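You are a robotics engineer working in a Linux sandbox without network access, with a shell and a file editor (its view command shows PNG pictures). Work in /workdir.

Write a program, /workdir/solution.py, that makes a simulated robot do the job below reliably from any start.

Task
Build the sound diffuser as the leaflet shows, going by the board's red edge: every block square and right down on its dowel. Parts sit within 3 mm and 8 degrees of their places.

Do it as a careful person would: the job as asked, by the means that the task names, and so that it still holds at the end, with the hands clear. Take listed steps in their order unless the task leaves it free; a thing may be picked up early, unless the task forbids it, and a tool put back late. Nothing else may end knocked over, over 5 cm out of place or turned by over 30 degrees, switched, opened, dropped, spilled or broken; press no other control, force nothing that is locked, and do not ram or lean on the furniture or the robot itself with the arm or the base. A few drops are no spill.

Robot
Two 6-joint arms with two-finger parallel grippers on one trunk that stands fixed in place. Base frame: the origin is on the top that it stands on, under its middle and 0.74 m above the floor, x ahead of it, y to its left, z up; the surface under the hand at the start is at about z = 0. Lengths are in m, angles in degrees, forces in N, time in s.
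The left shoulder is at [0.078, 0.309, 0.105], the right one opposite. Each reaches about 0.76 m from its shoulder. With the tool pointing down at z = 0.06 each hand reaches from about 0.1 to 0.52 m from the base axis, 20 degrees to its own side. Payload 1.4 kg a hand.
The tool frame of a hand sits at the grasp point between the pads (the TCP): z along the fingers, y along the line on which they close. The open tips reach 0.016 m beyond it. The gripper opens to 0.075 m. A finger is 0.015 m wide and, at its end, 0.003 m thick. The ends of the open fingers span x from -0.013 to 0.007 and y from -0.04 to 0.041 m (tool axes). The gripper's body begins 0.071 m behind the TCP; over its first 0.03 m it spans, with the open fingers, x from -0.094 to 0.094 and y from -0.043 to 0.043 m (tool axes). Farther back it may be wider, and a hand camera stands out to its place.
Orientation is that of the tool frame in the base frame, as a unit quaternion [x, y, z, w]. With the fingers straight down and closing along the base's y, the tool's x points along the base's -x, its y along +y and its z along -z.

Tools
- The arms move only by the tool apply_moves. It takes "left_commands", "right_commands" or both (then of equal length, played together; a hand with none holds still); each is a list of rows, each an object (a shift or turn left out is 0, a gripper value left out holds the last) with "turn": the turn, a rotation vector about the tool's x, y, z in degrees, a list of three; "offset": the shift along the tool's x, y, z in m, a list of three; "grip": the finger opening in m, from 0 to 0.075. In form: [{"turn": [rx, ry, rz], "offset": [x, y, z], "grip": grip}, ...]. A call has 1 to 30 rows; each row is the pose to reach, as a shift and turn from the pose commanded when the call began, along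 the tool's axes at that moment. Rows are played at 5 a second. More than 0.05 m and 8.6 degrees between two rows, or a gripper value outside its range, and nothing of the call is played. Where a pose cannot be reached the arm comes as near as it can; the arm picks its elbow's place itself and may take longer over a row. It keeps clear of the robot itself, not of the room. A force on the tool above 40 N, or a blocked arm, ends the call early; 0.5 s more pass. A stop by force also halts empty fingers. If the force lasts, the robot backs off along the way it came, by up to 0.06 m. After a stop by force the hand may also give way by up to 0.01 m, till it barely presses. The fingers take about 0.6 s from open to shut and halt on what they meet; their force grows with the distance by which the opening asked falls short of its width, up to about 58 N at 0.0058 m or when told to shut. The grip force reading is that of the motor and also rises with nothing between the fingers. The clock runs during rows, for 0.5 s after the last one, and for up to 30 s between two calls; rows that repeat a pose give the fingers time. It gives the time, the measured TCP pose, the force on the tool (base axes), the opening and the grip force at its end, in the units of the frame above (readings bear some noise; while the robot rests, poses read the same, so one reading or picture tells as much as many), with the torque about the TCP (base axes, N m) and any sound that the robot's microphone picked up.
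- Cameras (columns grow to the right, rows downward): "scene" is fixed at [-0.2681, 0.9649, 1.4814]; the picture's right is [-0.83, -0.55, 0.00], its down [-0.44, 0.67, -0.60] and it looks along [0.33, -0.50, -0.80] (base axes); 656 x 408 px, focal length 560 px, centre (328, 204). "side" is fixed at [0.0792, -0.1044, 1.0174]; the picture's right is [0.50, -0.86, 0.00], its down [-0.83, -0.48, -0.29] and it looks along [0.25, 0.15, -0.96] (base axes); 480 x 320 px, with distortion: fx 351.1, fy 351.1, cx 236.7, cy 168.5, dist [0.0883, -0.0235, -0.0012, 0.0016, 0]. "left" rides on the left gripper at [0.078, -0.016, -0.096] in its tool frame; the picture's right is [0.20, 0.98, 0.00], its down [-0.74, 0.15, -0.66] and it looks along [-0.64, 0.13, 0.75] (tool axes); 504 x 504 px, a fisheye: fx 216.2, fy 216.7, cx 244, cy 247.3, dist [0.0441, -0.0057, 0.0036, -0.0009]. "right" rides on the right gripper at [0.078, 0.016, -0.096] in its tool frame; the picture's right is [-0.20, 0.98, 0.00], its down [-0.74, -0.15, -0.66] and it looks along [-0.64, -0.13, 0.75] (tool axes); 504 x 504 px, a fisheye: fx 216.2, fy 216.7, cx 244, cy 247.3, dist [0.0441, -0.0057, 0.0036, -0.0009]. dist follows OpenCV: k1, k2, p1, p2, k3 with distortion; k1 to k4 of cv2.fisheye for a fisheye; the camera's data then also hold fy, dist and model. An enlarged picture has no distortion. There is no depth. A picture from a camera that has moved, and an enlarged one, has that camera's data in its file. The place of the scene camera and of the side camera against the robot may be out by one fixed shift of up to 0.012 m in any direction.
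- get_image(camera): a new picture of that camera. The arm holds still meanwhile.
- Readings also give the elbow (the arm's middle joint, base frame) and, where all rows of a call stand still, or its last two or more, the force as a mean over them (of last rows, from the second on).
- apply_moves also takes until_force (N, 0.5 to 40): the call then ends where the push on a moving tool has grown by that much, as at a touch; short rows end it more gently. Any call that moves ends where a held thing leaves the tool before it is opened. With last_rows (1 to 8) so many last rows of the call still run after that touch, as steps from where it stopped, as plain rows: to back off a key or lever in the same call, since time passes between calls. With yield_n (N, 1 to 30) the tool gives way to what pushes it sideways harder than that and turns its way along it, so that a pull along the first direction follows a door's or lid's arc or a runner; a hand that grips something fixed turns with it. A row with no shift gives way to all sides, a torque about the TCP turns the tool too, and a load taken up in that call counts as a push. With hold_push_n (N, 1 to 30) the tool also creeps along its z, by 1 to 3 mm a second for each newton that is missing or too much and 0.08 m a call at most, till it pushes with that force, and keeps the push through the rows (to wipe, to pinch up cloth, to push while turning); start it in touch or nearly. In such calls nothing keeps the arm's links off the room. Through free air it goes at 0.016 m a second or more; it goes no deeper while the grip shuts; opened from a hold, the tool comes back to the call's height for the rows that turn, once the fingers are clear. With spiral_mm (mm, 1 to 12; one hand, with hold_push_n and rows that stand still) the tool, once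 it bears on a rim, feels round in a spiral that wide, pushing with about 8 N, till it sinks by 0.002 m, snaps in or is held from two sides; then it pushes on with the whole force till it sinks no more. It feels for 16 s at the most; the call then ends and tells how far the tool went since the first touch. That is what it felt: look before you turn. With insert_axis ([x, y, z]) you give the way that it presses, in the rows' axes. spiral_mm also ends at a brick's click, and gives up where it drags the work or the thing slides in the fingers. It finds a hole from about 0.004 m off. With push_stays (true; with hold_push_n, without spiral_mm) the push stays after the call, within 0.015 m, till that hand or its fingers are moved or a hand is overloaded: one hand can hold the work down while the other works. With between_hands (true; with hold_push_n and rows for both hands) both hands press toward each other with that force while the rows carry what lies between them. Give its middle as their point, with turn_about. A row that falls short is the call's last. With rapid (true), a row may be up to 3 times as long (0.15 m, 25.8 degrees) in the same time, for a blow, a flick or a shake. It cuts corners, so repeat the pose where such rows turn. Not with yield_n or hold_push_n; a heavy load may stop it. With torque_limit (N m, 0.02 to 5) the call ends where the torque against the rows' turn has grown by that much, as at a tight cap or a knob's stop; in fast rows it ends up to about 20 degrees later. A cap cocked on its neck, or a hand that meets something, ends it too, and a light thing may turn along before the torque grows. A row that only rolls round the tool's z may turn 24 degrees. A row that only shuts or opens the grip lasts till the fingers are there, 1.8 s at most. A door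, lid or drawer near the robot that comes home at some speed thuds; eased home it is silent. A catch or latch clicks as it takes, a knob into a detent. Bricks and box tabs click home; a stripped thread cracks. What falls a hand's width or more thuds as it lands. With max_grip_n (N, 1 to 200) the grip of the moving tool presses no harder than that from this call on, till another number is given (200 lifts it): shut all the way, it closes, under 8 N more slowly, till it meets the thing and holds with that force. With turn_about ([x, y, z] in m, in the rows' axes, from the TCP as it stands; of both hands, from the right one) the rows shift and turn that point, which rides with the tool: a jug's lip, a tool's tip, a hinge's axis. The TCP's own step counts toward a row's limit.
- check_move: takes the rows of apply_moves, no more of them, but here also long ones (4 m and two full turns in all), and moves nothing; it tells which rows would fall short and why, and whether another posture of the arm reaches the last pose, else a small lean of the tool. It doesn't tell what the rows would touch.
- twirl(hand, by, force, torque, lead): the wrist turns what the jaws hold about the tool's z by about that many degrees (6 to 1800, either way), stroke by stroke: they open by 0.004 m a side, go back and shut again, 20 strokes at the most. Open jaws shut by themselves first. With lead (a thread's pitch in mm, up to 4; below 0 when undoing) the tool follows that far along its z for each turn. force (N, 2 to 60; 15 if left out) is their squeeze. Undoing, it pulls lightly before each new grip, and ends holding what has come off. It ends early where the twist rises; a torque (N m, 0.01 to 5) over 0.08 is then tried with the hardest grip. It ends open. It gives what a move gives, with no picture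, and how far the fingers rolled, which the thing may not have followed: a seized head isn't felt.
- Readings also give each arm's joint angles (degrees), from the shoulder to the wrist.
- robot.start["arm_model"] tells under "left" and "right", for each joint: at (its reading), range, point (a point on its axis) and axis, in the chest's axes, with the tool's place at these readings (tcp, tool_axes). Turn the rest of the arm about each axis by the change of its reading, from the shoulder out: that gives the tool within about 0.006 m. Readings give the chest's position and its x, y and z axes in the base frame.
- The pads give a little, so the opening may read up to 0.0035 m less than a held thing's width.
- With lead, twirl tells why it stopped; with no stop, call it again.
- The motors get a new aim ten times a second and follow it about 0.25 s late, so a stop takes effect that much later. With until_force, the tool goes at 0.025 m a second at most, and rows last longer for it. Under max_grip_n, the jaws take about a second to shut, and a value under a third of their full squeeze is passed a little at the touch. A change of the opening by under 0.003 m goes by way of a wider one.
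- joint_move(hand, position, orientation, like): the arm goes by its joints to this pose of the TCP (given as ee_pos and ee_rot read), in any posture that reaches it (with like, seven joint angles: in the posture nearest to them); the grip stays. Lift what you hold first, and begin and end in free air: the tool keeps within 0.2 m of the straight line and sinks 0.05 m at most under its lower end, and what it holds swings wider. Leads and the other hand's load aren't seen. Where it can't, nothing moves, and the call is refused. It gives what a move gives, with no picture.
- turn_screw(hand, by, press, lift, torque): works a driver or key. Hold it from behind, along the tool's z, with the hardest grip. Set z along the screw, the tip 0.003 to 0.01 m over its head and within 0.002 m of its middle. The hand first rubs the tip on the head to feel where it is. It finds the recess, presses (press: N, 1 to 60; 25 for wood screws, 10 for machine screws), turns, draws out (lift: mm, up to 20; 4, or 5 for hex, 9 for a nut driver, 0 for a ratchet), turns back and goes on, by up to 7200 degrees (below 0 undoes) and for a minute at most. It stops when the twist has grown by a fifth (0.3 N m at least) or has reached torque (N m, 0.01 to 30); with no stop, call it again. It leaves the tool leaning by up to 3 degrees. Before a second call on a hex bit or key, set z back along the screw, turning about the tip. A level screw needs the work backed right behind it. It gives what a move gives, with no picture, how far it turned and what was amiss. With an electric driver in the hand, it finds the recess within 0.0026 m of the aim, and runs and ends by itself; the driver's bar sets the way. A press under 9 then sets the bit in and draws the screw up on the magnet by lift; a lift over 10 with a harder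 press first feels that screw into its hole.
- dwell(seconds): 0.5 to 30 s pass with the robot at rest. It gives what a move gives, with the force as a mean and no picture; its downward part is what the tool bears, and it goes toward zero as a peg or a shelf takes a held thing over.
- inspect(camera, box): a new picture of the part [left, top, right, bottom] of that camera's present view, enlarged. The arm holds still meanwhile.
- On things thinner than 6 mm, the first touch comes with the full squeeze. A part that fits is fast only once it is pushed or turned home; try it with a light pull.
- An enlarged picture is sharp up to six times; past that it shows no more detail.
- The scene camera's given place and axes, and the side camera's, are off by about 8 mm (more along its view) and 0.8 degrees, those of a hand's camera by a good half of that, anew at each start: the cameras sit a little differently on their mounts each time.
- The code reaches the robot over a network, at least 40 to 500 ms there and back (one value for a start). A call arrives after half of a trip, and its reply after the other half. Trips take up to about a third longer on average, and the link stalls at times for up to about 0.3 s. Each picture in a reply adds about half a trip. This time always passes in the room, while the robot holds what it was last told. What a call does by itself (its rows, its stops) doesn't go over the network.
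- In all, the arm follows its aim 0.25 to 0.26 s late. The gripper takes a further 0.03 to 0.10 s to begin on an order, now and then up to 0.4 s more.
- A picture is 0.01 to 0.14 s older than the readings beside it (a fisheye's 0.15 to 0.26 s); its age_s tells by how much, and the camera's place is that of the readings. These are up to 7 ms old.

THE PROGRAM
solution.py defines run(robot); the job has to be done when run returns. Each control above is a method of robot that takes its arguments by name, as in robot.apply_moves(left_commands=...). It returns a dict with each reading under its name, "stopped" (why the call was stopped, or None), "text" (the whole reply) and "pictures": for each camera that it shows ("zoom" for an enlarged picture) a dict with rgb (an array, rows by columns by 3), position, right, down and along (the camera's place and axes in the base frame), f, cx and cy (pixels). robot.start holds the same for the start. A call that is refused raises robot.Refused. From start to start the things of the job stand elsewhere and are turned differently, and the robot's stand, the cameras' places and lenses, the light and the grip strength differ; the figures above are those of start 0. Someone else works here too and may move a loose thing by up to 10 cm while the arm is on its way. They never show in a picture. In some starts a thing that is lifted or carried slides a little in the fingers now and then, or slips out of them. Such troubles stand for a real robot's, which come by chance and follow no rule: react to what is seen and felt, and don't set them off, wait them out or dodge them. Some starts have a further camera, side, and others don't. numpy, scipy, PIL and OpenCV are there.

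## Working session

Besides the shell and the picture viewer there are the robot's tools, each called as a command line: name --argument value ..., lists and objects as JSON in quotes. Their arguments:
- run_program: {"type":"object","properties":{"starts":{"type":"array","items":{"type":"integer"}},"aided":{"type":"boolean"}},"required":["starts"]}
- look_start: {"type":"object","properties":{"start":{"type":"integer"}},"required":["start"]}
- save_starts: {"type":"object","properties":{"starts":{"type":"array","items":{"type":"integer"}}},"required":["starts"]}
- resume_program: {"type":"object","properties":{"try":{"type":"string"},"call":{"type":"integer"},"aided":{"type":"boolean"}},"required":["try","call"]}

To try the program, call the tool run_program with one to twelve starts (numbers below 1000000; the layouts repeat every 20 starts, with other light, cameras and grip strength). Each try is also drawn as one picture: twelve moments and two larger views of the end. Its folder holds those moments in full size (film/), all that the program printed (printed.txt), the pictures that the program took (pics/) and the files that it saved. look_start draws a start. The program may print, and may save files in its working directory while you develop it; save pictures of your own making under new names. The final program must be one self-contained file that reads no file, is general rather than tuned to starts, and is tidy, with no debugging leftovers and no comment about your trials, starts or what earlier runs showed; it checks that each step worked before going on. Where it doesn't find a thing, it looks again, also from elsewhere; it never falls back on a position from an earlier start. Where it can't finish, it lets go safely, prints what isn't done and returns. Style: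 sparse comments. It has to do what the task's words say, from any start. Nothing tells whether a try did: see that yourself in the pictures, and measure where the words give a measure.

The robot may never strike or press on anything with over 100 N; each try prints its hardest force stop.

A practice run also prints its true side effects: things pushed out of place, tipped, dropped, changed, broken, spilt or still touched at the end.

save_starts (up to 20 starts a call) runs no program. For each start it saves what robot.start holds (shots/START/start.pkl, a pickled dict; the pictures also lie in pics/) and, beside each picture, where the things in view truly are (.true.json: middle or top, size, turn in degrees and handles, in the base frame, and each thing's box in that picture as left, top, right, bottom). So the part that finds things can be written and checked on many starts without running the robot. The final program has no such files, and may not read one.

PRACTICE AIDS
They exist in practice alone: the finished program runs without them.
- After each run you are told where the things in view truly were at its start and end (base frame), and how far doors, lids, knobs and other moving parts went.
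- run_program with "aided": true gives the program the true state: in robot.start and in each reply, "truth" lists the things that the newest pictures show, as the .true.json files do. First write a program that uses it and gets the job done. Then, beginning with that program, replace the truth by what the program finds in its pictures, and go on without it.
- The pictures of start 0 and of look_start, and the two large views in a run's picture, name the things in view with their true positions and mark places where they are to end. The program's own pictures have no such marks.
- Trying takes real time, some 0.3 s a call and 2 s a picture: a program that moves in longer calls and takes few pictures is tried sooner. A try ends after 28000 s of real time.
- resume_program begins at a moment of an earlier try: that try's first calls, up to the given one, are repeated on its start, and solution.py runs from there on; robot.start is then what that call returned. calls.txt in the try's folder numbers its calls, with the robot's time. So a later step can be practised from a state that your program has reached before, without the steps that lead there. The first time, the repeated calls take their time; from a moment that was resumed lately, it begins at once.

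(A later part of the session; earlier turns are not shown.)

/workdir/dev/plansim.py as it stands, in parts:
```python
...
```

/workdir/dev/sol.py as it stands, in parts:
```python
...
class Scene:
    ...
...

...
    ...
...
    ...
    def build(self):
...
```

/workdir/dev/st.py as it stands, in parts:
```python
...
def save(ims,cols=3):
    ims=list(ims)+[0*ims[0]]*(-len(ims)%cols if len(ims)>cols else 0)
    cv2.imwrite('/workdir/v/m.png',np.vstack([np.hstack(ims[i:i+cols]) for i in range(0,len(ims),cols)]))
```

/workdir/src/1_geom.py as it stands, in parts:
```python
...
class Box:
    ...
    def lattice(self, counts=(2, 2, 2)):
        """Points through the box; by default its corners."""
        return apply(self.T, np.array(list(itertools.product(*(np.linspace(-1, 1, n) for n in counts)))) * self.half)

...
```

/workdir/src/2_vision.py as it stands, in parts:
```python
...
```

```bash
        sight = view.eye - inner.mean(0)
        facing = end * unit(sight) @ block.T[:3, 2]
        if facing > 0.3 and view.shows(outer, obstacles).all():
            a, b = (np.log(np.median(sample(view.smooth, view.project(p)), 0)) for p in (inner, outer))
            vote += end * np.clip(np.abs(a - b).max() - 0.12, -0.08, 0.2) * facing / norm(sight)
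    return vote


'''+s[b:]
a=s.index("def standing_block(");b=s.index("# ---------------------------------------------------------------- the leaflet")
s=s[:a]+'''def clutter(views, obstacles, low, high):
    """Points on the table where the views show edges, as of a tray's rim, or that they do not show."""
    plane = grid(low, high, 0.003, 0.005)
    edges, weight = 0, 1e-6
    for view in views:
        slope, uv, distance = view.slope(), view.project(plane), norm(plane - view.eye)
        sharp = slope > max(0.22, 3 * np.median(slope[view.free > 0]))
        w = (distance < sample(view.depth(obstacles), uv)) * ramp(distance, 0.6, 0.25) ** 2
        edges, weight = edges + w * sample(cv2.dilate(np.float32(sharp), np.ones((3, 3))), uv), weight + w
    points = plane[(edges > 0.5 * weight) | (weight < 0.02)]
    return points[np.min([box.distance(points) for box in obstacles], 0) > 0.009]


'''+s[b:]
s=s.replace("PLAN_CELL = 0.02\n\n\n","")
open('src/2_vision.py','w').write(s)
s=open('src/1_geom.py').read()
s=s.replace("from scipy.optimize","from scipy.ndimage import uniform_filter\nfrom scipy.optimize").replace("STRIP = 0.015\n","STRIP = 0.015\nPLAN_CELL = 0.02\n")
s=s.replace("np.ones(3) * mm * 1e-3, np.ones(3) * deg * DEG","np.full(3, 1e-3) * mm, np.full(3, DEG) * deg")
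open('src/1_geom.py','w').write(s)

s=open('src/3_arm.py').read()
s=s.replace("body.corners()","body.lattice()").replace("for d in (0.1, 0.15, 0.2, LINKS[1])]","for d in (0.15, 0.2, LINKS[1])]")
s=s.replace("WIDE_OPEN = 0.075\n","PAD = np.array([-0.002, 0.0, 0.008])\nWIDE_OPEN = 0.075\nMM_DEG = np.r_[[1e3] * 3, [1 / DEG] * 3]  # DBG\n")
s=s.replace("        self.load = self.hold = None\n","        self.load = self.hold = None\n        self.friction = 1.0\n")
s=s.replace('''            reply = self.robot.apply_moves(**{self.hand + "_commands": rows}, **options)
''','''            try:
                reply = self.robot.apply_moves(**{self.hand + "_commands": rows}, **options)
            except self.robot.Refused as refusal:
                raise Trouble(f"a move was refused ({refusal})") from None
''')
s=s.replace('''            self.commanded = blend(T, self.read, 0.6) if free else T
        return None
''','''            self.commanded = T
            if free:
                # Rows count from the last command, so this makes the next ones take up part of the lag.
                self.commanded = blend(T, self.read, 0.6)
                self.friction += 0.1 * (abs(self.force[2]) - self.friction)
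        return None
''')
s=s.replace('''    def grip(self, opening, **options):''','''    def move(self, *goals, **options):
        if self.line(*goals, **options):
            raise Trouble("the arm was stopped")

    def feel(self, goal, step, force=8):
        """A straight move that ends at a touch."""
        return self.line(goal, step=step, free=False, until_force=float(min(force + 3 * self.friction, 32)))

    def grip(self, opening, **options):''')
s=s.replace('''            if self.line(T):
                raise Trouble("the arm was stopped")
''','''            self.move(T)
''')
s=s.replace('''    def outward(self''','''    def holds(self):
        return abs(self.opening - SIDE + 0.001) < 0.004

    def carried(self):
        return Box(self.hold, self.load.half) if self.load else None

    def outward(self''')
s=s.replace('''            skin = np.array(list(itertools.product((-1, 0, 1), (-1, 0, 1), (-1, 0)))) * carried.half
            balls.append(np.c_[apply(carried.T, skin), np.zeros(len(skin))])''','''            balls.append(np.c_[carried.lattice((3, 3, 3)), np.zeros(27)])''')
s=s.replace('''        carried = Box(self.hold, self.load.half) if self.load else None
        ends''','''        ends''').replace("gaps = self.clearances(path, opening, boxes, carried)\n            gone","gaps = self.clearances(path, opening, boxes, self.carried())\n            gone")
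s=s.replace('''    def route(self''','''    def rise(self, height, **options):
        """Goes straight up, and leans outward only where the wrist needs it."""
        path = [self.within_reach(raised(self.T, dz)) for dz in np.linspace(0, height, int(height / 0.012) + 2)[1:]]
        return self.play([forward(self.hand, q) for q in itertools.takewhile(lambda q: q is not None, path)], **options)

    def route(self''')
s=s.replace("for lean in np.arange(0, 50, 4) * DEG:","for lean in np.arange(0, 50, 2) * DEG:")
open('src/3_arm.py','w').write(s)
E
cat > src/4_scene.py <<'E'
# ---------------------------------------------------------------- what stands where

RINGS = {"left": (70, 35, -5, -45), "right": (-10, 25, 60)}
PARKED = {"left": 50 * DEG, "right": -15 * DEG}
ROBOT = [Post(np.zeros(2), 0.05, 1.0)] + [Post(shoulder, 0.072, 0.155) for shoulder in SHOULDERS.values()]
UNSEEN = Box(pose(p=(0.6, 0, 0)), (0.45, 1.0, 0.115))


class Scene:
    """Finds the board, the leaflet and the blocks with the hands' cameras and keeps track of them."""

    def __init__(self, robot):
        self.arms = [Arm(robot, hand) for hand in SHOULDERS]
        self.board = self.plan = self.leaflet = self.clutter = self.active = None
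        self.blocks = []
        robot.job = self  # DBG

    def board_box(self, top=BOARD_TOP):
        return Box(raised(self.board, top / 2), (*BOARD_HALF, top / 2))

    def placed(self):
        return {block.cell: block for block in self.blocks if block.cell}

    def open_cells(self):
        return [cell for cell in CELLS if cell not in self.placed()]

    def resting(self, without=None):
        return [block for block in self.blocks if block not in (without, *(arm.load for arm in self.arms))]

    def loose(self):
        return [block for block in self.resting() if not block.cell]

    def missing(self):
        have = [block.kind for block in self.blocks]
        return [kind for kind in range(4) if list(self.plan.values()).count(kind) > have.count(kind)]

    def obstacles(self, without=None):
        things = ROBOT + [self.leaflet] * bool(self.leaflet)
        if not self.clutter:
            return things + [UNSEEN]
        dowels = [Post(apply(self.board, CELLS[cell]), DOWEL_RADIUS, BOARD_TOP + DOWEL) for cell in self.open_cells()]
        return things + [self.board_box(), self.clutter] + dowels + self.resting(without)

    def park(self, arm):
        arm.travel(arm.outward(PARKED[arm.hand], 0.2, 0.23, 28 * DEG), self.obstacles())

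    def use(self, arm):
        if self.active not in (None, arm):
            self.park(self.active)
        self.active = arm

    def view_from(self, arm, T):
        self.use(arm)
        arm.travel(T, self.obstacles())
        return arm.look()

    def is_clear(self, arm, T, gap=0.025):
        q = arm.joints_for(T)
        return (joint_margin(q) > 4 * DEG
                and arm.clearances([q], arm.opening, self.obstacles(), arm.carried())[0] > gap)

    def vantage(self, arm, point, turn):
        """A pose from which the hand's camera looks down on the point, if there is one."""
        heading = arm.bearing(point) + turn
        for back, z, tilt in itertools.product((0.07, 0.12, 0.02, 0.18, 0.25), (0.19, 0.23, 0.27), (26, 34, 42)):
            T = tool_pose(np.r_[point[:2] - back * rot_z(heading)[:2, 0], z], heading, tilt * DEG)
            if self.is_clear(arm, T):
                return T
        return None

    def look_round(self, point, turns=(-30, 30)):
        arm = next((arm for arm in self.arms if arm.load), None) or min(
            self.arms, key=lambda arm: norm(point - SHOULDERS[arm.hand]) - 0.08 * (arm is self.active))
        vantages = (self.vantage(arm, point, turn * DEG) for turn in turns)
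        return [self.view_from(arm, T) for T in vantages if T is not None]

    # The first look round

    def survey(self):
        for arm in self.arms:
            arm.move(tool_pose(np.r_[arm.T[:2, 3], 0.175], heading_of(arm.T), 14 * DEG), grip=WIDE_OPEN)
        self.park(self.arms[0])
        views = []
        for arm in self.arms[::-1]:
            ring = [self.view_from(arm, arm.outward(b * DEG, 0.2, 0.23, 28 * DEG)) for b in RINGS[arm.hand]]
            if not arm.find_fingers(ring):
                ring += [self.view_from(arm, arm.outward(b * DEG, 0.24, 0.19, 18 * DEG)) for b in RINGS[arm.hand]]
                arm.find_fingers(ring)
            views += ring
        for view in views:
            view.arm.locate(view)
        page, H = self.read_leaflet(views)
        self.leaflet = leaflet_box(page, H)
        views += self.find_board(views)
        for arm in self.arms:
            views += [self.view_from(arm, T) for T in self.board_vantages(arm)]
        self.calibrate(views)
        page.arm.locate(page)
        self.leaflet = leaflet_box(page, H)
        hints = self.take_stock(views)
        self.search(hints + [np.array([0.35, y, 0]) for y in (0.5, 0.65, -0.15, -0.3)])
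        self.clutter = Cloud(clutter(views, self.blocks + [self.board_box()], (0.08, -0.42), (0.52, 0.72)))

    def read_leaflet(self, views):
        for arm in self.arms:
            sheets = [(box, view) for view in views if view.arm is arm for box in sheet_boxes(view)]
            spots = [((r - l) * (b - t), v.eye + 0.4 * v.rays(((l + r) / 2, (t + b) / 2))) for (l, t, r, b), v in sheets]
            bearing = arm.bearing(max((spot for spot in spots if spot[1][0] > 0.35), key=lambda spot: spot[0],
                                      default=(0, np.array([0.5, 0, 0])))[1])
            for turn, radius in ((0, 0.24), (-12, 0.2), (12, 0.26), (-30, 0.24), (30, 0.24)):
                T = arm.outward(np.clip(bearing + turn * DEG, -1, 1), radius, 0.25, 50 * DEG)
                for l, t, r, b in sheet_boxes(self.view_from(arm, T)):
                    page = arm.zoom((max(l - 8, 0), max(t - 8, 0), min(r + 8, 503), min(b + 8, 503)))
                    self.plan, H = read_plan(page)
                    if self.plan:
                        print("  plan", ["".join("KOGW"[self.plan[i, j]] for i in range(6)) for j in (2, 1, 0)])  # DBG
                        return page, H
        raise Trouble("the leaflet's plan could not be read")

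    @staticmethod
    def sight_bare_board(view):
        score, T = find_bare_board(view)
        fit = fit_bare_board(view, T, spread(15, 4), (14, 8, 4, 2)) if score > 0.3 else None
        return fit if fit and fit.support > 0.94 and fit.count > 50 else None

    def find_board(self, views):
        more = []
        others = [(arm, arm.outward(b * DEG, 0.27, 0.26, 30 * DEG)) for arm in self.arms for b in (-50, -20, 15, 50)]
        while True:
            fits = [fit for fit in map(self.sight_bare_board, more[-1:] or views) if fit]
            if fits:
                self.board = levelled(max(fits, key=lambda fit: fit.count).T)
                return more
            if not others:
                raise Trouble("the board was not found")
            more.append(self.view_from(*others.pop(0)))

    def board_vantages(self, arm, count=6):
        """Postures as unlike each other as can be, all with the board in view."""
        rng = np.random.default_rng(0)
        top = apply(self.board, grid(-BOARD_HALF, BOARD_HALF + 0.01, 0.055, BOARD_TOP).reshape(-1, 3))
        options = []
        for tried in range(6000):
            T = arm.outward(*rng.uniform((-1.5, 0.15, 0.17, 0.14), (1.5, 0.5, 0.3, 0.73)))
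            T[:3, :3] = rot_z(rng.uniform(-0.9, 0.9)) @ T[:3, :3]
            rays = unit(apply(inv(T @ arm.mount), top))
            if (((rays[:, 2] > 0.5) & (rays[:, 1] < -0.12)).mean() > 0.85 and T[0, 3] > 0.14
                    and norm(T[:3, 3] - self.board[:3, 3]) < 0.33 + 0.1 * (tried > 4000) and self.is_clear(arm, T, 0.03)):
                options.append(T)
            if len(options) >= (80 if tried < 3000 else 20):
                break
        if not options:
            return []
        joints = np.array([arm.joints_for(T) for T in options])
        chosen = [0]
        for _ in range(count):
            chosen.append(norm(joints[:, None] - joints[chosen]).min(1).argmax())
        return [options[i] for i in sorted(set(chosen[1:]), key=lambda i: joints[i, 0])]

    def calibrate(self, views):
        """Learns each arm's errors and each camera's colour cast from the views of the bare board."""
        cells = np.array(list(CELLS.values()))
        for rough in (True, False):
            near = [view for view in views
                    if view.shows(apply(self.board, cells)).mean() > 0.6 and norm(view.eye - self.board[:3, 3]) < 0.56]
            fits = [self.sight_bare_board(view) if rough else fit_bare_board(view, self.board, spread(5, 1.5), (6, 3, 2))
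                    for view in near]
            sightings = [(view, inv(view.T) @ fit.T, fit.cov) for view, fit in zip(near, fits) if fit and fit.support > 0.85]
            if len(sightings) < 4:
                raise Trouble("the board was not seen well enough")
            self.board, residuals = calibrate(self.arms, sightings, self.board)
            print("  calibration", "".join(v.arm.hand[0] for v, _, _ in sightings), residuals.max().round(1))  # DBG
            for arm in self.arms:
                wood = [sample(view.smooth, view.to_pixels(apply(seen, cells + [0.02, 0.02, 0])))
                        for view, seen, _ in sightings if view.arm is arm]
                if wood:
                    colour = np.median(np.vstack(wood), 0)
                    arm.balance = arm.balance * np.exp([0.15, 0, -0.34]) * colour[1] / colour
            for view in views:
                view.arm.locate(view)
                view.set_balance(view.arm.balance)

    # Finding blocks

    def take_stock(self, views):
        """Adds missing blocks that stand in the views, and gives the places that are worth a closer look."""
        judge, found = Judge(views, self.resting()), []
        for kind in self.missing() if views else ():
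            for place in standing_candidates(views, kind, (0.08, -0.5), (0.64, 0.82)):
                judge.views = nearest_views(views, np.r_[place, HEIGHTS[kind]], (), 4)
                if (judge.views and all(post.distance(np.r_[place, 0]) > 0.03 for post in ROBOT)
                        and all(box.distance(np.r_[place, 0.01]) > 0.005 for box in [self.board_box()] + self.resting())):
                    found.append((*judge.standing(kind, np.r_[place, HEIGHTS[kind] / 2 + 0.003], 0.015), kind))
        hints = []
        for score, fit, kind in sorted(found, key=lambda f: -f[0]):
            block = Block(kind, levelled(fit.T, fit.T[2, 3]))
            if score > 0.28 and block.gap(self.resting()) > -0.005:
                if score > 0.47 and fit.support > 0.68 and kind in self.missing():
                    self.blocks.append(block)
                else:
                    hints.append(block.middle * [1, 1, 0])
        print("  stock", len(self.blocks), self.missing(), len(hints))  # DBG
        return hints

    def search(self, points):
        """Looks round each of these points in turn while blocks are missing."""
        looked = []
        for point in points:
            if not self.missing():
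                return
            if any(norm(point - other) < 0.09 for other in looked):
                continue
            looked.append(point)
            views, known = self.look_round(point, (-50, 0, 50)), list(self.blocks)
            if len(views) < 3:
                views += self.look_round(point, (25, -25))
            self.forget_absent(views)
            self.take_stock(views)
            for kind in self.missing() if len(views) > 1 else ():
                while kind in self.missing() and self.add_fallen(views, kind, point):
                    pass
            for block in self.blocks:
                if block not in known:
                    block.fallen = True
                    self.find_hole(views, block)

    def add_fallen(self, views, kind, point):
        score, fit = Judge(views, self.resting() + [self.board_box(BOARD_TOP - 0.003)]).anyhow(kind, point, 0.16)
        print("  fallen", NAMES[kind], round(score, 2), fit and (round(float(fit.support), 2), fit.count, fit.T[:3, 3].round(3), fit.T[:3, 2].round(2)))  # DBG
        if score < 0.45 or fit.support < 0.7:
            return False
        block = Block(kind, fit.T if fit.T[2, 2] > 0 else fit.T @ pose(rot_x(np.pi)))
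        if block.gap(self.resting() + ROBOT) < -0.007:
            return False
        self.blocks.append(block)
        return True

    def find_hole(self, views, block):
        """Turns a fallen block's frame over if its hole shows at the other end, and tells whether it did."""
        vote = hole_at_top(views, block, self.resting(block)) if block.fallen else 0
        if block.fallen: print("    hole vote", round(vote, 2))  # DBG
        if vote > 0:
            block.T = block.T @ pose(rot_x(np.pi))
        return vote > 0

    def forget_absent(self, views, within=0.4):
        """Strikes off the loose blocks that the views should show and do not."""
        gone = []
        for block in self.loose():
            near = [view for view in views if norm(view.eye - block.middle) < within]
            fits = [fit_block([view], block.kind, block.T, spread(2.5, (1, 1, 3)), self.resting(block)) for view in near]
            supports = [fit.support for fit in fits if fit.count > 30]
            if supports and max(supports) < 0.5:
                print("  absent", NAMES[block.kind], block.middle.round(3), np.round(supports, 2))  # DBG
                gone.append(block)
        self.blocks = [block for block in self.blocks if block not in gone]
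        return gone

    # Close looks

    def assembly_marks(self, view, T, without=None):
        blocks = [Block(b.kind, T @ b.on_board) for b in self.placed().values() if b is not without]
        others = self.loose() + [without] * bool(without)
        if view.arm.load:
            others.append(Block(view.arm.load.kind, view.T @ inv(view.arm.mount) @ view.arm.hold))
        marks = [unhidden(view, board_marks(view, T, self.open_cells()), blocks + others)]
        for block in blocks:
            marks.append(unhidden(view, box_marks(view, block.T, block.half, block.kind, feet=False),
                                  [b for b in blocks + others if b is not block]))
        return np.vstack(marks)

    def sight_board(self, view, without=None):
        """Finds the board, also if it was moved, and corrects the arm by it; tells whether it was seen."""
        def fit_from(T, mm, deg, reaches):
            cov = carry_spread(inv(T) @ view.T, CAMERA_SPREAD) + spread((mm, mm, 0), (0, 0, deg))
            return Fit([view], lambda v, P: self.assembly_marks(v, P, without), T, cov, reaches)

        fit = fit_from(self.board, 1.5, 0.6, (6, 3, 2))
        print("    board %.2f/%d" % (fit.support, fit.count), (fit.twist * MM_DEG).round(1))  # DBG
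        if fit.support < 0.75 and fit.count:
            moved = moved_poses(view, self.board, self.assembly_marks(view, self.board, without))
            fit = max([fit] + [fit_from(T, 5, 3, (10, 5, 3, 2)) for T in moved], key=lambda f: f.support * (f.count > 50))
            print("    board again %.2f/%d" % (fit.support, fit.count), (to_twist(inv(self.board) @ fit.T) * MM_DEG).round(1))  # DBG
        if fit.support < 0.65 or fit.count < 25:
            return False
        self.board = levelled(fit.T)
        for block in self.placed().values():
            block.T = self.board @ block.on_board
        view.arm.drift = self.board @ inv(fit.T) @ view.arm.drift
        view.T = self.board @ inv(fit.T) @ view.T
        return True

    def sight_load(self, view):
        """Finds how the block sits in the fingers, also if it slid; tells whether it was seen."""
        arm, kind, others = view.arm, view.arm.load.kind, self.resting()
        tool = view.T @ inv(arm.mount)

        def fit_from(hold, mm, deg, reaches):
            cov = carry_spread(inv(hold) @ pose(p=PAD), spread((mm, 0.8, mm), (0.4, deg, 0.4)))
            return fit_block([view], kind, tool @ hold, cov, others, reaches)

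        fit = fit_from(arm.hold, 1.2, 0.3, (5, 3, 2))
        print("    load %.2f/%d" % (fit.support, fit.count), (fit.twist * MM_DEG).round(1))  # DBG
        if fit.support < 0.85 or abs(fit.twist[3:]).max() > 0.7 * DEG or norm(fit.twist[:3]) > 0.003:
            slides = poses([rot_y(a * DEG) for a in range(-36, 37, 2)], Box(pose(p=PAD), (0.016, 0, 0.02)).lattice((17, 1, 21)))
            _, T = Judge([view], others).best(kind, tool @ slides @ pose(p=-PAD) @ arm.hold)
            slid = max((fit_from(hold, 3, 3, (6, 3, 2)) for hold in (arm.hold, inv(tool) @ T)), key=lambda f: f.support)
            print("    load again %.2f/%d" % (slid.support, slid.count), (to_twist(inv(tool @ arm.hold) @ slid.T) * MM_DEG).round(1))  # DBG
            if slid.support > fit.support + 0.05:
                fit = slid
        if fit.support > 0.6:
            arm.hold = inv(tool) @ fit.T
        return fit.support > 0.6

    def sight_block(self, view, block):
        """Finds a loose block near where it was; tells whether it was seen."""
        judge = Judge([view], self.resting(block))
        turns = [rot_z(a * DEG) @ block.T[:3, :3] for a in range(-12, 13, 4)]
        score, T = judge.best(block.kind, poses(turns, Box(pose(p=block.middle), (0.01, 0.01, 0.002)).lattice((11, 11, 3))))
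        lean = 0.4 if block.T[2, 2] > 0.9995 else 2
        fit = judge.fit(block.kind, T, spread(2, (lean, lean, 4)))
        print("    block %.2f %.2f/%d" % (score, fit.support, fit.count), ((fit.T - block.T)[:3, 3] * 1e3).round(1))  # DBG
        if score < 0.38 or fit.support < 0.7:
            return False
        block.T = levelled(fit.T, fit.T[2, 3]) if fit.T[2, 2] > 0.9995 else fit.T
        return True


E
cat > src/5_job.py <<'E'
# ---------------------------------------------------------------- choosing moves

GRIP_DEPTH = 0.010
OPEN = 0.056
TILTS = np.array([6, 14, 22, 30, 38]) * DEG
# Tilts of the hand at which a block is taken, and by how much it is then tipped over.
TIPS = np.array([(-42, 90), (-38, 90), (48, -90), (52, -90)]) * DEG
QUARTERS = np.arange(4) * np.pi / 2
SPOTS = grid((0.15, -0.34), (0.46, 0.65), 0.02, 0.002).reshape(-1, 3)

# The block sits in the tool's frame at hold; goal is its pose at the end, on cell or, with none, on the table.
Move = namedtuple("Move", "merit arm block hold goal cell")


def hold_for(block, side, tilt):
    """A block's pose in the frame of a hand that grips it near its upper face, or None if not across its sides."""
    S = block.resting_frame()
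    R = S @ tool_pose((0, 0, 0), side, tilt)[:3, :3]
    if abs(R[2, 1]) > 0.5:
        return None
    point = S[:, 2] * (block.half - GRIP_DEPTH)
    if not S[2, 2]:
        point[2] = min(block.half[2] - GRIP_DEPTH, 0.015)
    return pose(p=PAD) @ inv(pose(R, point))


def set_down(kind, R, spot):
    """A block, turned about as R says, as it would rest on a spot."""
    block = Block(kind, pose(R))
    S = block.resting_frame()
    block.T = pose(rot_z(yaw_of(R @ S)) @ S.T, spot + [0, 0, np.abs(S[:, 2]) @ block.half])
    return block


def best_move(moves, least):
    return max((move for move in moves if move and move.merit > least), key=lambda move: move.merit, default=None)


class Planner(Scene):
    def seat(self, cell, yaw):
        """The pose of a block on this cell, square to the board and nearest to the yaw."""
        middle = apply(self.board, CELLS[cell] + [0, 0, HEIGHTS[self.plan[cell]] / 2])
        return pose(rot_z(yaw + wrap(yaw_of(self.board) - yaw, np.pi / 2)), middle)

    def rim(self, cell):
        """How high above the board the things round a cell reach."""
        return max([DOWEL] + [HEIGHTS[block.kind] for other, block in self.placed().items()
                              if other != cell and np.abs(np.subtract(other, cell)).max() <= 1])

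    @staticmethod
    def merit(arm, T, rise, things):
        """How good a tool pose and the straight way up from it are: up to 1, and below 0 if they won't do."""
        ends = []
        for dz in (0, rise):
            ends.append(arm.joints_for(raised(T, dz)))
            if joint_margin(ends[-1]) < 3 * DEG:
                return -1.0
        gap = arm.clearances(np.linspace(*ends, 4), OPEN, things).min()
        askew = abs(wrap(heading_of(T) - arm.bearing(T[:3, 3]))) / np.pi
        ease = 1 - 0.3 * askew - min(0.5 * abs(tilt_of(T) - 20 * DEG), 0.2)
        return min(min(map(joint_margin, ends)) / (14 * DEG), gap / 0.004, 1) * ease

    def grasps(self, block, tilts, things):
        """The grasps on a block that will do, as moves with no goal, with their tilts."""
        found = []
        for tilt, side in itertools.product(tilts, QUARTERS):
            hold = hold_for(block, side, tilt)
            for arm in self.arms if hold is not None else ():
                merit = self.merit(arm, block.T @ inv(hold), 0.05, things)
                if merit > 0:
                    found.append((Move(merit * 0.6 ** block.failures.count((arm, side)), arm, block, hold, None, None), tilt))
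        return found

    def seatings(self, kind, things):
        """For each arm and tilt, the best way to set a block of this kind on a cell: (merit, tool pose, cell)."""
        cells = [cell for cell in self.open_cells() if self.plan[cell] == kind]
        strays = [thing for thing in things if thing in self.loose()]
        best = {}
        for cell, tilt, side in itertools.product(cells, TILTS, QUARTERS):
            block = Block(kind, self.seat(cell, 0))
            T = block.T @ inv(hold_for(block, side, tilt))
            for arm in self.arms if all(norm((s.middle - block.middle)[:2]) > 0.04 for s in strays) else ():
                merit = self.merit(arm, T, self.rim(cell) + 0.02, things) * 0.6 ** self.failures.count((arm, cell))
                if merit > best.get((arm, tilt), (0,))[0]:
                    best[arm, tilt] = (merit, T, cell)
        return best

    def to_cell(self, block, seatings, things):
        moves = []
        for move, tilt in self.grasps(block, TILTS, things) if block.upright() else ():
            if (move.arm, tilt) in seatings:
                merit, T, cell = seatings[move.arm, tilt]
                moves.append(move._replace(merit=0.9 * min(merit, move.merit) + 0.1 * merit * move.merit,
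                                           goal=T @ move.hold, cell=cell))
        return best_move(moves, 0)

    def free_spots(self, things, near, count):
        """Bare places on the table or a tray, roomy and near the given point."""
        room = np.min([thing.distance(SPOTS + [0, 0, 0.005]) + 0.012 * (thing is self.clutter) for thing in things], 0)
        worth = np.where(room > 0.046, np.minimum(room, 0.08) - 0.15 * norm((SPOTS - near)[:, :2]), -np.inf)
        spots = []
        while len(spots) < count and np.isfinite(worth.max()):
            spots.append(SPOTS[worth.argmax()])
            worth[norm(SPOTS - spots[-1]) < 0.05] = -np.inf
        return spots

    def to_spots(self, move, tip, spots, things):
        """Ways to put a gripped block down, tipped over by that angle, best first."""
        pick = move.block.T @ inv(move.hold)
        R = pick[:3, :3] @ rot_y(-tip) @ move.hold[:3, :3]
        moves = []
        for spot, turn in itertools.product(spots, np.arange(-100, 101, 25) * DEG):
            there = set_down(move.block.kind, rot_z(move.arm.bearing(spot) + turn - heading_of(pick)) @ R, spot)
            merit = self.merit(move.arm, there.T @ inv(move.hold), 0.05, things)
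            if merit > 0 and there.gap(things) > 0.001:
                moves.append(move._replace(merit=0.9 * min(merit, move.merit) + 0.1 * merit * move.merit, goal=there.T))
        return sorted(moves, key=lambda move: -move.merit)

    def to_upright(self, block, spots, things):
        """The best move that tips a block a quarter turn nearer to upright."""
        moves = []
        for tilt, tip in TIPS:
            for move, _ in self.grasps(block, [tilt], things):
                axis = (block.T @ inv(move.hold))[2, :3] @ rot_y(-tip) @ move.hold[:3, 2]
                if axis > block.T[2, 2] + 0.3:
                    moves += self.to_spots(move, tip, spots, things)[:1]
        return best_move(moves, 0)

    def to_better_place(self, block, spots, things, next_move):
        """The best move that puts a block down where the next move is a good one."""
        grasps = sorted(self.grasps(block, [*TILTS, -6 * DEG, -18 * DEG], things), key=lambda grasp: -grasp[0].merit)
        moves = []
        for grasp, _ in grasps[:2]:
            for move in self.to_spots(grasp, 0, spots, things)[:14]:
                after = next_move(Block(block.kind, move.goal))
                moves.append(after and move._replace(merit=min(move.merit, after.merit - 0.1)))
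                if best_move(moves, 0.65):
                    return moves[-1]
        return best_move(moves, 0)

    def choose(self):
        """The next move: fallen blocks are set upright first, then the shortest kind goes on."""
        kind = min(self.plan[cell] for cell in self.open_cells())
        astray = [block for block in self.loose() if not block.upright() or block.gap([self.board_box(0.3)]) < 0]
        due = sorted((block for block in self.loose() if block.kind == kind and block not in astray),
                     key=lambda block: (len(block.failures), block.middle[1]))
        seatings = self.seatings(kind, self.obstacles())

        @functools.cache
        def direct(block):
            things = self.obstacles(block)
            if not block.upright():
                return self.to_upright(block, self.free_spots(things, block.middle, 6), things)
            if block.kind == kind:
                return self.to_cell(block, self.seatings(kind, things) if block in astray else seatings, things)
            return None

        @functools.cache
        def by_a_spot(block):
            things = self.obstacles(block)
            spots = self.free_spots(things, np.array([0.25, 0.0, 0]), 5)
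            if not block.upright():
                return self.to_better_place(block, spots, things, lambda b: self.to_upright(b, [b.middle * [1, 1, 0]], things))
            if block.kind == kind and block not in astray:
                return self.to_better_place(block, spots, things, lambda b: self.to_cell(b, seatings, things))
            spots = self.free_spots(self.obstacles(), block.middle, 5)
            return self.to_better_place(block, spots, things, lambda b: best_move([m for m, _ in self.grasps(b, TILTS[2:3], things)], 0))

        in_the_way = sorted((block for block in self.loose() if block not in due + astray and block.gap(due) < 0.03),
                            key=lambda block: block.gap(due))
        for blocks in (astray, due, in_the_way):
            for least, way, block in itertools.product((0.5, 0.2, 0.0), (direct, by_a_spot), blocks):
                if best_move([way(block)], least):
                    return way(block)
        raise Trouble(f"no {NAMES[kind]} block can be {'reached' if due else 'found'}")


# ---------------------------------------------------------------- doing them

class Job(Planner):
    def __init__(self, robot):
        super().__init__(robot)
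        self.failures = []
        self.lost_at = []

    def pick(self, move):
        arm, block = move.arm, move.block
        self.use(arm)
        arm.travel(raised(block.T @ inv(move.hold), 0.042), self.obstacles(), OPEN)
        view = arm.look()
        if not self.sight_block(view, block):
            self.blocks.remove(block)
            self.lost_at.append(block.middle)
            raise Trouble("a block is not where it was")
        gone = self.forget_absent([view], 0.25)
        if gone:
            self.lost_at += [other.middle for other in gone]
            raise Trouble("a block beside it has been moved")
        if self.find_hole([view], block):
            raise Trouble("a block is the other way round")
        T = block.T @ inv(move.hold)
        arm.settle(raised(T, 0.026), PAD, 0.004)
        arm.move(T, step=0.007)
        if arm.T[2, 3] > T[2, 3] + 0.007:
            raise Trouble("the fingers met something")
        arm.settle(T, PAD, 0.0015, 2)
        hold = inv(arm.T) @ block.T
        arm.grip(0.0)
        print("    gripped", arm.opening, (to_twist(inv(T) @ arm.T) * MM_DEG).round(1))  # DBG
        if not arm.holds():
            raise Trouble("the grip missed")
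        # The pads square the block and centre it; only its place and turn in their plane remain.
        arm.load, arm.hold = block, from_twist(to_twist(hold @ inv(move.hold)) * [1, 0, 1, 0, 1, 0]) @ move.hold
        hemmed = [other.top() - block.bottom() for other in self.resting() if block.gap([other]) < 0.008]
        if arm.rise(max([0.014] + hemmed) + 0.006) or not arm.holds():
            raise Trouble("the block did not come up")

    def sight(self, arm):
        if not arm.holds():
            raise Trouble("the block slipped out")
        view = arm.look()
        if not self.sight_board(view):
            raise Trouble("the board is not where it was")
        if not self.sight_load(view):
            raise Trouble("the block is not seen in the fingers")

    def place(self, move):
        arm, block, cell = move.arm, move.block, move.cell
        foot, rim, yaw = np.array([0, 0, -block.half[2]]), self.rim(cell), yaw_of(move.goal)

        def above(height, shift=(0, 0)):
            return pose(p=rot_z(heading_of(arm.T)) @ [*shift, height]) @ self.seat(cell, yaw) @ inv(arm.hold)

        def offset():
            return apply(arm.T @ arm.hold, foot) - apply(self.board, CELLS[cell])

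        def show(label):  # DBG
            print("    %-8s" % label, (offset() * 1e3).round(1), (to_twist(inv(self.seat(cell, yaw)) @ arm.T @ arm.hold)[3:] / DEG).round(1), arm.force)  # DBG

        def lower(force):
            """Between the neighbours, down to the dowel's top."""
            arm.settle(above(rim + 0.004), apply(arm.hold, foot), 0.0015)
            show("rim")  # DBG
            arm.feel(above(DOWEL + 0.005), 0.005, force)
            show("between")  # DBG
            self.sight(arm)
            return offset()[2] < DOWEL + 0.009

        def thread(shift, force):
            arm.settle(above(DOWEL + 0.004, shift), apply(arm.hold, foot), 0.001)
            show("dowel")  # DBG
            if arm.feel(above(-0.004, shift), 0.0035, force) and offset()[2] < 0.007 and arm.holds():
                show("touch")  # DBG
                arm.line(above(-0.004, shift), step=0.003, free=False)
            show("home")  # DBG
            if not arm.holds():
                raise Trouble("the block slipped out")
            return offset()[2] < 0.003

        for attempt in range(5):
            if norm(offset()[:2]) > 0.008 or not attempt:
                arm.travel(above(rim + 0.012), self.obstacles())
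            else:
                arm.move(above(rim + 0.012), step=0.01)
            self.sight(arm)
            show("hover")  # DBG
            if self.merit(arm, above(0), rim + 0.005, self.obstacles()) < -0.3:
                raise Trouble("the block cannot be set on as it is held")
            force = 8 + 3 * attempt
            if norm(offset()[:2]) > 0.008 or (rim > DOWEL and not lower(force)):
                continue
            if any(thread(shift, force) for shift in PROBES[:1 + 2 * attempt]):
                break
        else:
            self.failures.append((arm, cell))
            raise Trouble("the block would not go on its dowel")
        arm.grip(0.05)
        arm.load, block.cell, block.T = None, cell, self.seat(cell, yaw)
        block.on_board = inv(self.board) @ block.T
        arm.rise(0.035)
        view = arm.look()
        if not self.sight_board(view, block) or not self.check_seat(view, block):
            raise Trouble("a block does not sit right")

    def check_seat(self, view, block):
        """Whether a block sits square and right down; if not, it counts as loose again."""
        fit = fit_block([view], block.kind, block.T, spread((0.7, 0.7, 3), (0.3, 0.3, 5)), self.resting(block), (8, 4, 2))
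        seat = self.seat(block.cell, yaw_of(fit.T))
        off = to_twist(inv(seat) @ fit.T)
        print("    placed %.2f/%d" % (fit.support, fit.count), (off * MM_DEG).round(1))  # DBG
        if fit.support < 0.6:
            self.blocks.remove(block)
            self.lost_at.append(block.middle)
            return False
        if norm(off[:3]) > 0.0035 or abs(off[5]) > 4.5 * DEG:
            block.cell, block.T = None, fit.T
            return False
        block.T = seat @ from_twist(off * [0.5, 0.5, 0, 0, 0, 1])
        block.on_board = inv(self.board) @ block.T
        return True

    def put_down(self, move):
        arm, block = move.arm, move.block
        arm.travel(raised(move.goal, 0.022) @ inv(arm.hold), self.obstacles())
        if not arm.holds():
            raise Trouble("the block slipped out")
        self.sight_load(arm.look())
        arm.move(raised(move.goal, 0.01) @ inv(arm.hold), raised(move.goal, -0.004) @ inv(arm.hold), step=0.004, free=False)
        print("    down", ((arm.T @ arm.hold - move.goal)[:3, 3] * 1e3).round(1), arm.force)  # DBG
        block.T = pose(move.goal[:3, :3], (arm.T @ arm.hold)[:3, 3] + [0, 0, 0.001])
        arm.grip(OPEN)
        arm.load, block.failures = None, []
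        arm.rise(0.035)

    def perform(self, move):
        T = move.block.T @ inv(move.hold)  # DBG
        print(move.arm.hand, NAMES[move.block.kind], move.block.middle.round(3), round(heading_of(T) / DEG), round(tilt_of(T) / DEG), move.cell or move.goal[:3, 3].round(3), round(heading_of(move.goal @ inv(move.hold)) / DEG), round(tilt_of(move.goal @ inv(move.hold)) / DEG), "merit %.2f friction %.1f call" % (move.merit, move.arm.friction), move.arm.robot.n)  # DBG
        try:
            self.pick(move)
        except Trouble:
            move.block.failures.append((move.arm, move.side))
            raise
        if move.cell:
            self.place(move)
        else:
            self.put_down(move)

    def let_go(self):
        """Takes the working hand up and, if it holds a block, puts that down on a free place."""
        arm = self.active
        if arm.load and not arm.holds():
            self.blocks.remove(arm.load)
            self.lost_at.append(arm.T[:3, 3])
            arm.load = None
        if not arm.load and arm.opening < 0.045:
            arm.grip(0.05)
        arm.rise(max(0.03, 0.16 - arm.T[2, 3]))
        if arm.load:
            arm.load.T, things = arm.T @ arm.hold, self.obstacles()
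            held = Move(1.0, arm, arm.load, None, arm.hold, None, None)
            move = best_move(self.to_spots(held, 0, self.free_spots(things, arm.T[:3, 3], 10), things), 0)
            if not move:
                raise Trouble("there is no place to put the block down")
            self.put_down(move)

    def inspect_board(self, turns=(-25, 25)):
        """Looks the board over and checks each block on it in the view that shows it best."""
        views = [view for view in self.look_round(self.board[:3, 3], turns) if self.sight_board(view)]
        if not views:
            raise Trouble("the board was not found again")
        for block in list(self.placed().values()):
            others = self.resting(block)
            counts = [len(unhidden(view, box_marks(view, block.T, block.half, block.kind), others, 0.002)) for view in views]
            if max(counts) >= 25:
                self.check_seat(views[np.argmax(counts)], block)

    def recover(self):
        self.let_go()
        points = [p * [1, 1, 0] for p in self.lost_at[::-1]] or [self.active.T[:3, 3] * [1, 1, 0]]
        if not self.missing():
            points += [block.middle for block in self.forget_absent(self.look_round(points[0]))]
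        if self.board_box(1).distance(points[0]) < 0.05:
            for view in self.look_round(self.board[:3, 3], (0,)):
                self.sight_board(view)
        around = [points[0] + 0.14 * rot_z(a)[:, 0] for a in QUARTERS]
        self.search(points + around + [np.array([0.3, y, 0]) for y in np.arange(0.6, -0.4, -0.18)])
        if self.board_box(1).distance(points[0]) < 0.05:
            self.inspect_board()
        self.lost_at = []

    def build(self):
        self.survey()
        troubles, in_a_row = 0, 0
        while True:
            try:
                if in_a_row or self.lost_at:
                    self.recover()
                if not self.open_cells():
                    self.inspect_board()
                    if not self.open_cells():
                        return
                    continue
                self.perform(self.choose())
                in_a_row = 0
                if len(self.placed()) >= LIMIT: return  # DBG
            except Trouble as trouble:
                print("  TROUBLE", trouble, "call", self.active.robot.n)  # DBG
                troubles, in_a_row = troubles + 1, in_a_row + 1
                if troubles > 40 or in_a_row > 6:
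                    raise

    def finish(self):
        for _ in range(3):
            try:
                if self.active and self.clutter and self.open_cells():
                    self.let_go()
                if self.active:
                    self.park(self.active)
                return
            except Trouble as trouble:
                print(f"The hand is not clear yet: {trouble}.")


PROBES = np.array([(0, 0), (-1.8, 0), (1.8, 0), (0, 1.8), (0, -1.8), (-3.2, 0), (3.2, 0)]) * 1e-3


def run(robot):
    job = Job(robot)
    try:
        job.build()
    except Trouble as trouble:
        print(f"Not done: {trouble}. Dowels without their block (column, row from the red edge): {job.open_cells()}")
    job.finish()
E
python3 - <<'E'
s=open('/workdir/src/5_job.py').read()
s=s.replace('"merit arm block hold goal cell"','"merit arm block side hold goal cell"').replace("arm, block, hold, None, None), tilt))","arm, block, side, hold, None, None), tilt))")
open('/workdir/src/5_job.py','w').write(s)
s=open('/workdir/src/1_geom.py').read()
s=s.replace("self.failures = 0","self.failures = []").replace("import itertools\n","import functools\nimport itertools\nfrom collections import namedtuple\n")
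open('/workdir/src/1_geom.py','w').write(s)
E
python3 dev/build.py
cat > dev/plansim.py <<'E'
from st import *
import json,io,contextlib
sol.LIMIT=99
class Kin:
    Refused=type('R',(Exception,),{})
    def __init__(s,st):
        s.start=st;s.n=0;s.t=0;s.T={h:pose(Rotation.from_quat(st[h+'_ee_rot']).as_matrix(),st[h+'_ee_pos']) for h in SHOULDERS};s.w={h:.075 for h in SHOULDERS};s.mingap=1
    def apply_moves(s,**k):
        s.n+=1;h='left' if 'left_commands' in k else 'right';T0=P=s.T[h];a=[a for a in s.job.arms if a.hand==h][0]
        assert 0<len(k[h+'_commands'])<=30
        for r in k[h+'_commands']:
            T=T0@from_twist(np.r_[r['offset'],np.array(r['turn'])*DEG]);v=to_twist(inv(P)@T);P=T;s.t+=.2
            if norm(v[:3])>.05 or norm(v[3:])>8.6*DEG: raise s.Refused('long row %s'%(v*MM_DEG))
            if 'grip' in r: s.w[h]=max(r['grip'],.037)
            q=inverse(h,T);assert joint_margin(q)>-.02,q/DEG
            if a.load is None: s.mingap=min(s.mingap,a.clearances([q],s.w[h],[o for o in s.job.obstacles() if not(isinstance(o,Block) and o.distance(apply(T,PAD))<0.001)])[0])
        s.T[h]=T;s.t+=.7;q=inverse(h,T)/DEG;g=-1 if h=='left' else 1
        return {'stopped':None,h+'_ee_pos':T[:3,3],h+'_ee_rot':Rotation.from_matrix(T[:3,:3]).as_quat(),h+'_gripper_width':s.w[h],h+'_force':[0,0,0],h+'_joint angles':[g*q[0],q[1],0,q[2],q[3],90+g*q[4],g*q[5]]}
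class V: pass
class J(Job):
    def survey(s):
        for a in s.arms: a.look=lambda a=a:None;a.move(tool_pose(np.r_[a.T[:2,3],0.175],0,14*DEG));s.park(a)
    sight_block=sight_load=sight_board=check_seat=lambda *a:True
    forget_absent=find_hole=inspect_board=lambda *a:[]
    def recover(s): raise RuntimeError('trouble')
    def perform(s,m): s.moves.append(m);Job.perform(s,m)
def make(i):
    st=pickle.load(open('/workdir/shots/%d/start.pkl'%i,'rb'));tr={}
    tr=max((json.load(open(f)) for f in glob.glob('/workdir/shots/%d/pics/*.true.json'%i)),key=lambda t:len(str(t)))
    if isinstance(tr,dict): tr=[v for v in tr.values() if isinstance(v,list)][0]
    j=J(Kin(st));j.moves=[];B=[t for t in tr if 'board' in t['name']][0];j.board=pose(rot_z(B['yaw']*DEG),np.array(B['centre'])*[1,1,0])
    j.plan={(c,r):'KOGW'.index(['KGOWKG','WKGKWO','OWKGOW'][r][c]) for c,r in CELLS}
    j.blocks=[Block(NAMES.index(t['name'].split()[0]),pose(rot_z(t['yaw']*DEG),t['centre'])) for t in tr if 'block' in t['name']]
    rims=[]
    for sgn in(1,-1):
        P=np.array([b.middle for b in j.blocks if (b.middle[1]-j.board[1,3])*sgn>0]);c=np.median(P,0)
        if sgn<0: c[0]=np.median([b.middle[0]+(.074,0,0,-.074)[b.kind] for b in j.blocks if b.middle[1]<j.board[1,3]]);c[1]=np.sort(P[:,1])[2:4].mean()
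        for dy in((-.074,) if sgn>0 else(0,-.074)): j.blocks.append(Block(3,pose(p=(c[0]+.074,c[1]+dy,.0565))))
        rims+=[[c[0]+x,c[1]+y,.005] for t in np.arange(-.115,.115,.004) for x,y in((t,-.115),(t,.115),(-.115,t),(.115,t))]
    j.clutter=Cloud(np.array(rims))
    x=max(.47,j.board_box().lattice()[:,0].max()+.015)
    j.leaflet=Box(pose(rot_y(30*DEG),(x,j.board[1,3]-.03,0))@pose(p=(.03,0,.15)),(.036,.23,.17))
    if min(b.gap([j.leaflet]) for b in j.blocks)<.03: j.leaflet.T[0,3]+=.04
    return j
if __name__=='__main__':
  for i in map(int,sys.argv[1:]) if sys.argv[1:] else range(20):
    j=make(i);o=io.StringIO();t0=time.time();e=''
    try:
        with contextlib.redirect_stdout(o): j.build()
    except RuntimeError: e=[l for l in o.getvalue().split('\n') if 'TROUB' in l or l[:4] in('left','righ')][-2:]
    r=j.arms[0].robot
    print(i,len(j.blocks),len(j.placed()),''.join((m.arm.hand[0] if m.cell else m.arm.hand[0].upper()) for m in j.moves),'min merit %.2f gap %.1f'%(min([m.merit for m in j.moves]+[1]),r.mingap*1e3),r.n,round(r.t),'cpu',round(time.time()-t0),e)
E
cd dev; python3 plansim.py
```

```text
0 18 18 rllllrlllrlllrrllRl min merit 0.58 gap 4.4 218 419 cpu 6 
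1 18 18 rllllllllrlllllllRl min merit 0.52 gap 3.8 215 415 cpu 7 
2 18 18 rllllrlllrlllrrlll min merit 0.71 gap 4.7 208 409 cpu 6 
3 18 18 rllllrllrrrllrrllRl min merit 0.45 gap 2.3 218 420 cpu 8 
4 18 4 rrll min merit 0.88 gap 4.5 47 84 cpu 2 ['left short [0.2 0.5 0. ] 80 14 (2, 2) 3 14 merit 0.88 friction 0.4 call 36', '  TROUBLE no short block can be reached call 47']
5 18 18 rllllrlllrllllllRlRl min merit 0.63 gap 5.2 227 440 cpu 7 
6 18 18 rllllrlllrrllrrrll min merit 0.78 gap 5.2 207 391 cpu 5 
7 18 18 rllllrlllrlllrlllRl min merit 0.39 gap 5.2 218 420 cpu 7 
8 18 17 llllllllllllLlllll min merit 0.19 gap 4.6 201 375 cpu 11 ['left tall [0.4 0.5 0.1] 0 38 (5, 2) 2 38 merit 0.77 friction 0.0 call 190', '  TROUBLE no tall block can be reached call 201']
9 18 4 rlll min merit 0.88 gap 5.3 47 92 cpu 2 ['left short [0.2 0.5 0. ] 0 22 (1, 1) -76 22 merit 0.90 friction 0.2 call 36', '  TROUBLE no short block can be reached call 47']
10 18 18 rllllrrllrrllrrlll min merit 0.55 gap 5.2 207 395 cpu 5 
11 18 18 rllllllllrlllrrlll min merit 0.37 gap 4.8 205 393 cpu 6 
12 18 18 rrlllrrllrrllrrllRl min merit 0.52 gap 5.2 219 421 cpu 6 
13 18 17 rllllrlllrlllrrll min merit 0.21 gap 4.9 196 378 cpu 8 ['left tall [0.4 0.4 0.1] 0 38 (4, 1) -8 38 merit 0.65 friction 0.0 call 185', '  TROUBLE no tall block can be reached call 196']
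14 18 18 rllllrlllrrllrllRll min merit 0.32 gap 5.2 217 415 cpu 7 
15 18 4 rlll min merit 0.89 gap 5.3 48 95 cpu 2 ['left short [0.2 0.5 0. ] 36 22 (4, 0) 6 22 merit 0.92 friction 0.2 call 38', '  TROUBLE no short block can be reached call 48']
16 18 18 rllllrrllrrllrrrll min merit 0.78 gap 5.2 207 396 cpu 5 
17 18 18 lllllrrllrlllrrrll min merit 0.77 gap 4.5 207 393 cpu 5 
18 18 4 rlll min merit 0.84 gap 5.3 48 92 cpu 3 ['left short [0.2 0.5 0. ] 86 22 (1, 1) -90 22 merit 0.84 friction 0.2 call 36', '  TROUBLE no short block can be reached call 48']
19 18 18 rllllrrllrlllrrrll min merit 0.65 gap 3.9 207 394 cpu 5 
```

```bash
cd /workdir/dev; cat > p2.py <<'E'
from plansim import *
ims=[]
for i in map(int,sys.argv[1:]):
    j=make(i)
    try:
        with contextlib.redirect_stdout(io.StringIO()): j.build()
    except RuntimeError: pass
    im=np.full((240,440,3),255,np.uint8);uv=lambda P:np.c_[(0.75-P[:,1])*380,(0.62-P[:,0])*380].astype(np.int32)
    for u in uv(j.clutter.tree.data): cv2.circle(im,tuple(map(int,u)),0,(150,150,150))
    for b in [j.board_box(),j.leaflet]: cv2.polylines(im,[cv2.convexHull(uv(b.lattice()))],True,(0,0,0))
    for b in j.blocks: cv2.fillConvexPoly(im,cv2.convexHull(uv(b.lattice())),[(0,0,0),(0,120,255),(0,130,0),(120,200,220)][b.kind])
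    for p in ROBOT: cv2.circle(im,tuple(map(int,uv(p.place[None])[0])),int(p.radius*380),(0,0,255))
    cv2.putText(im,str(i),(5,20),0,.6,(0,0,255));ims.append(im)
save(ims)
E
python3 p2.py 4 9 15 18 8 13
```

```text
(no output)
```

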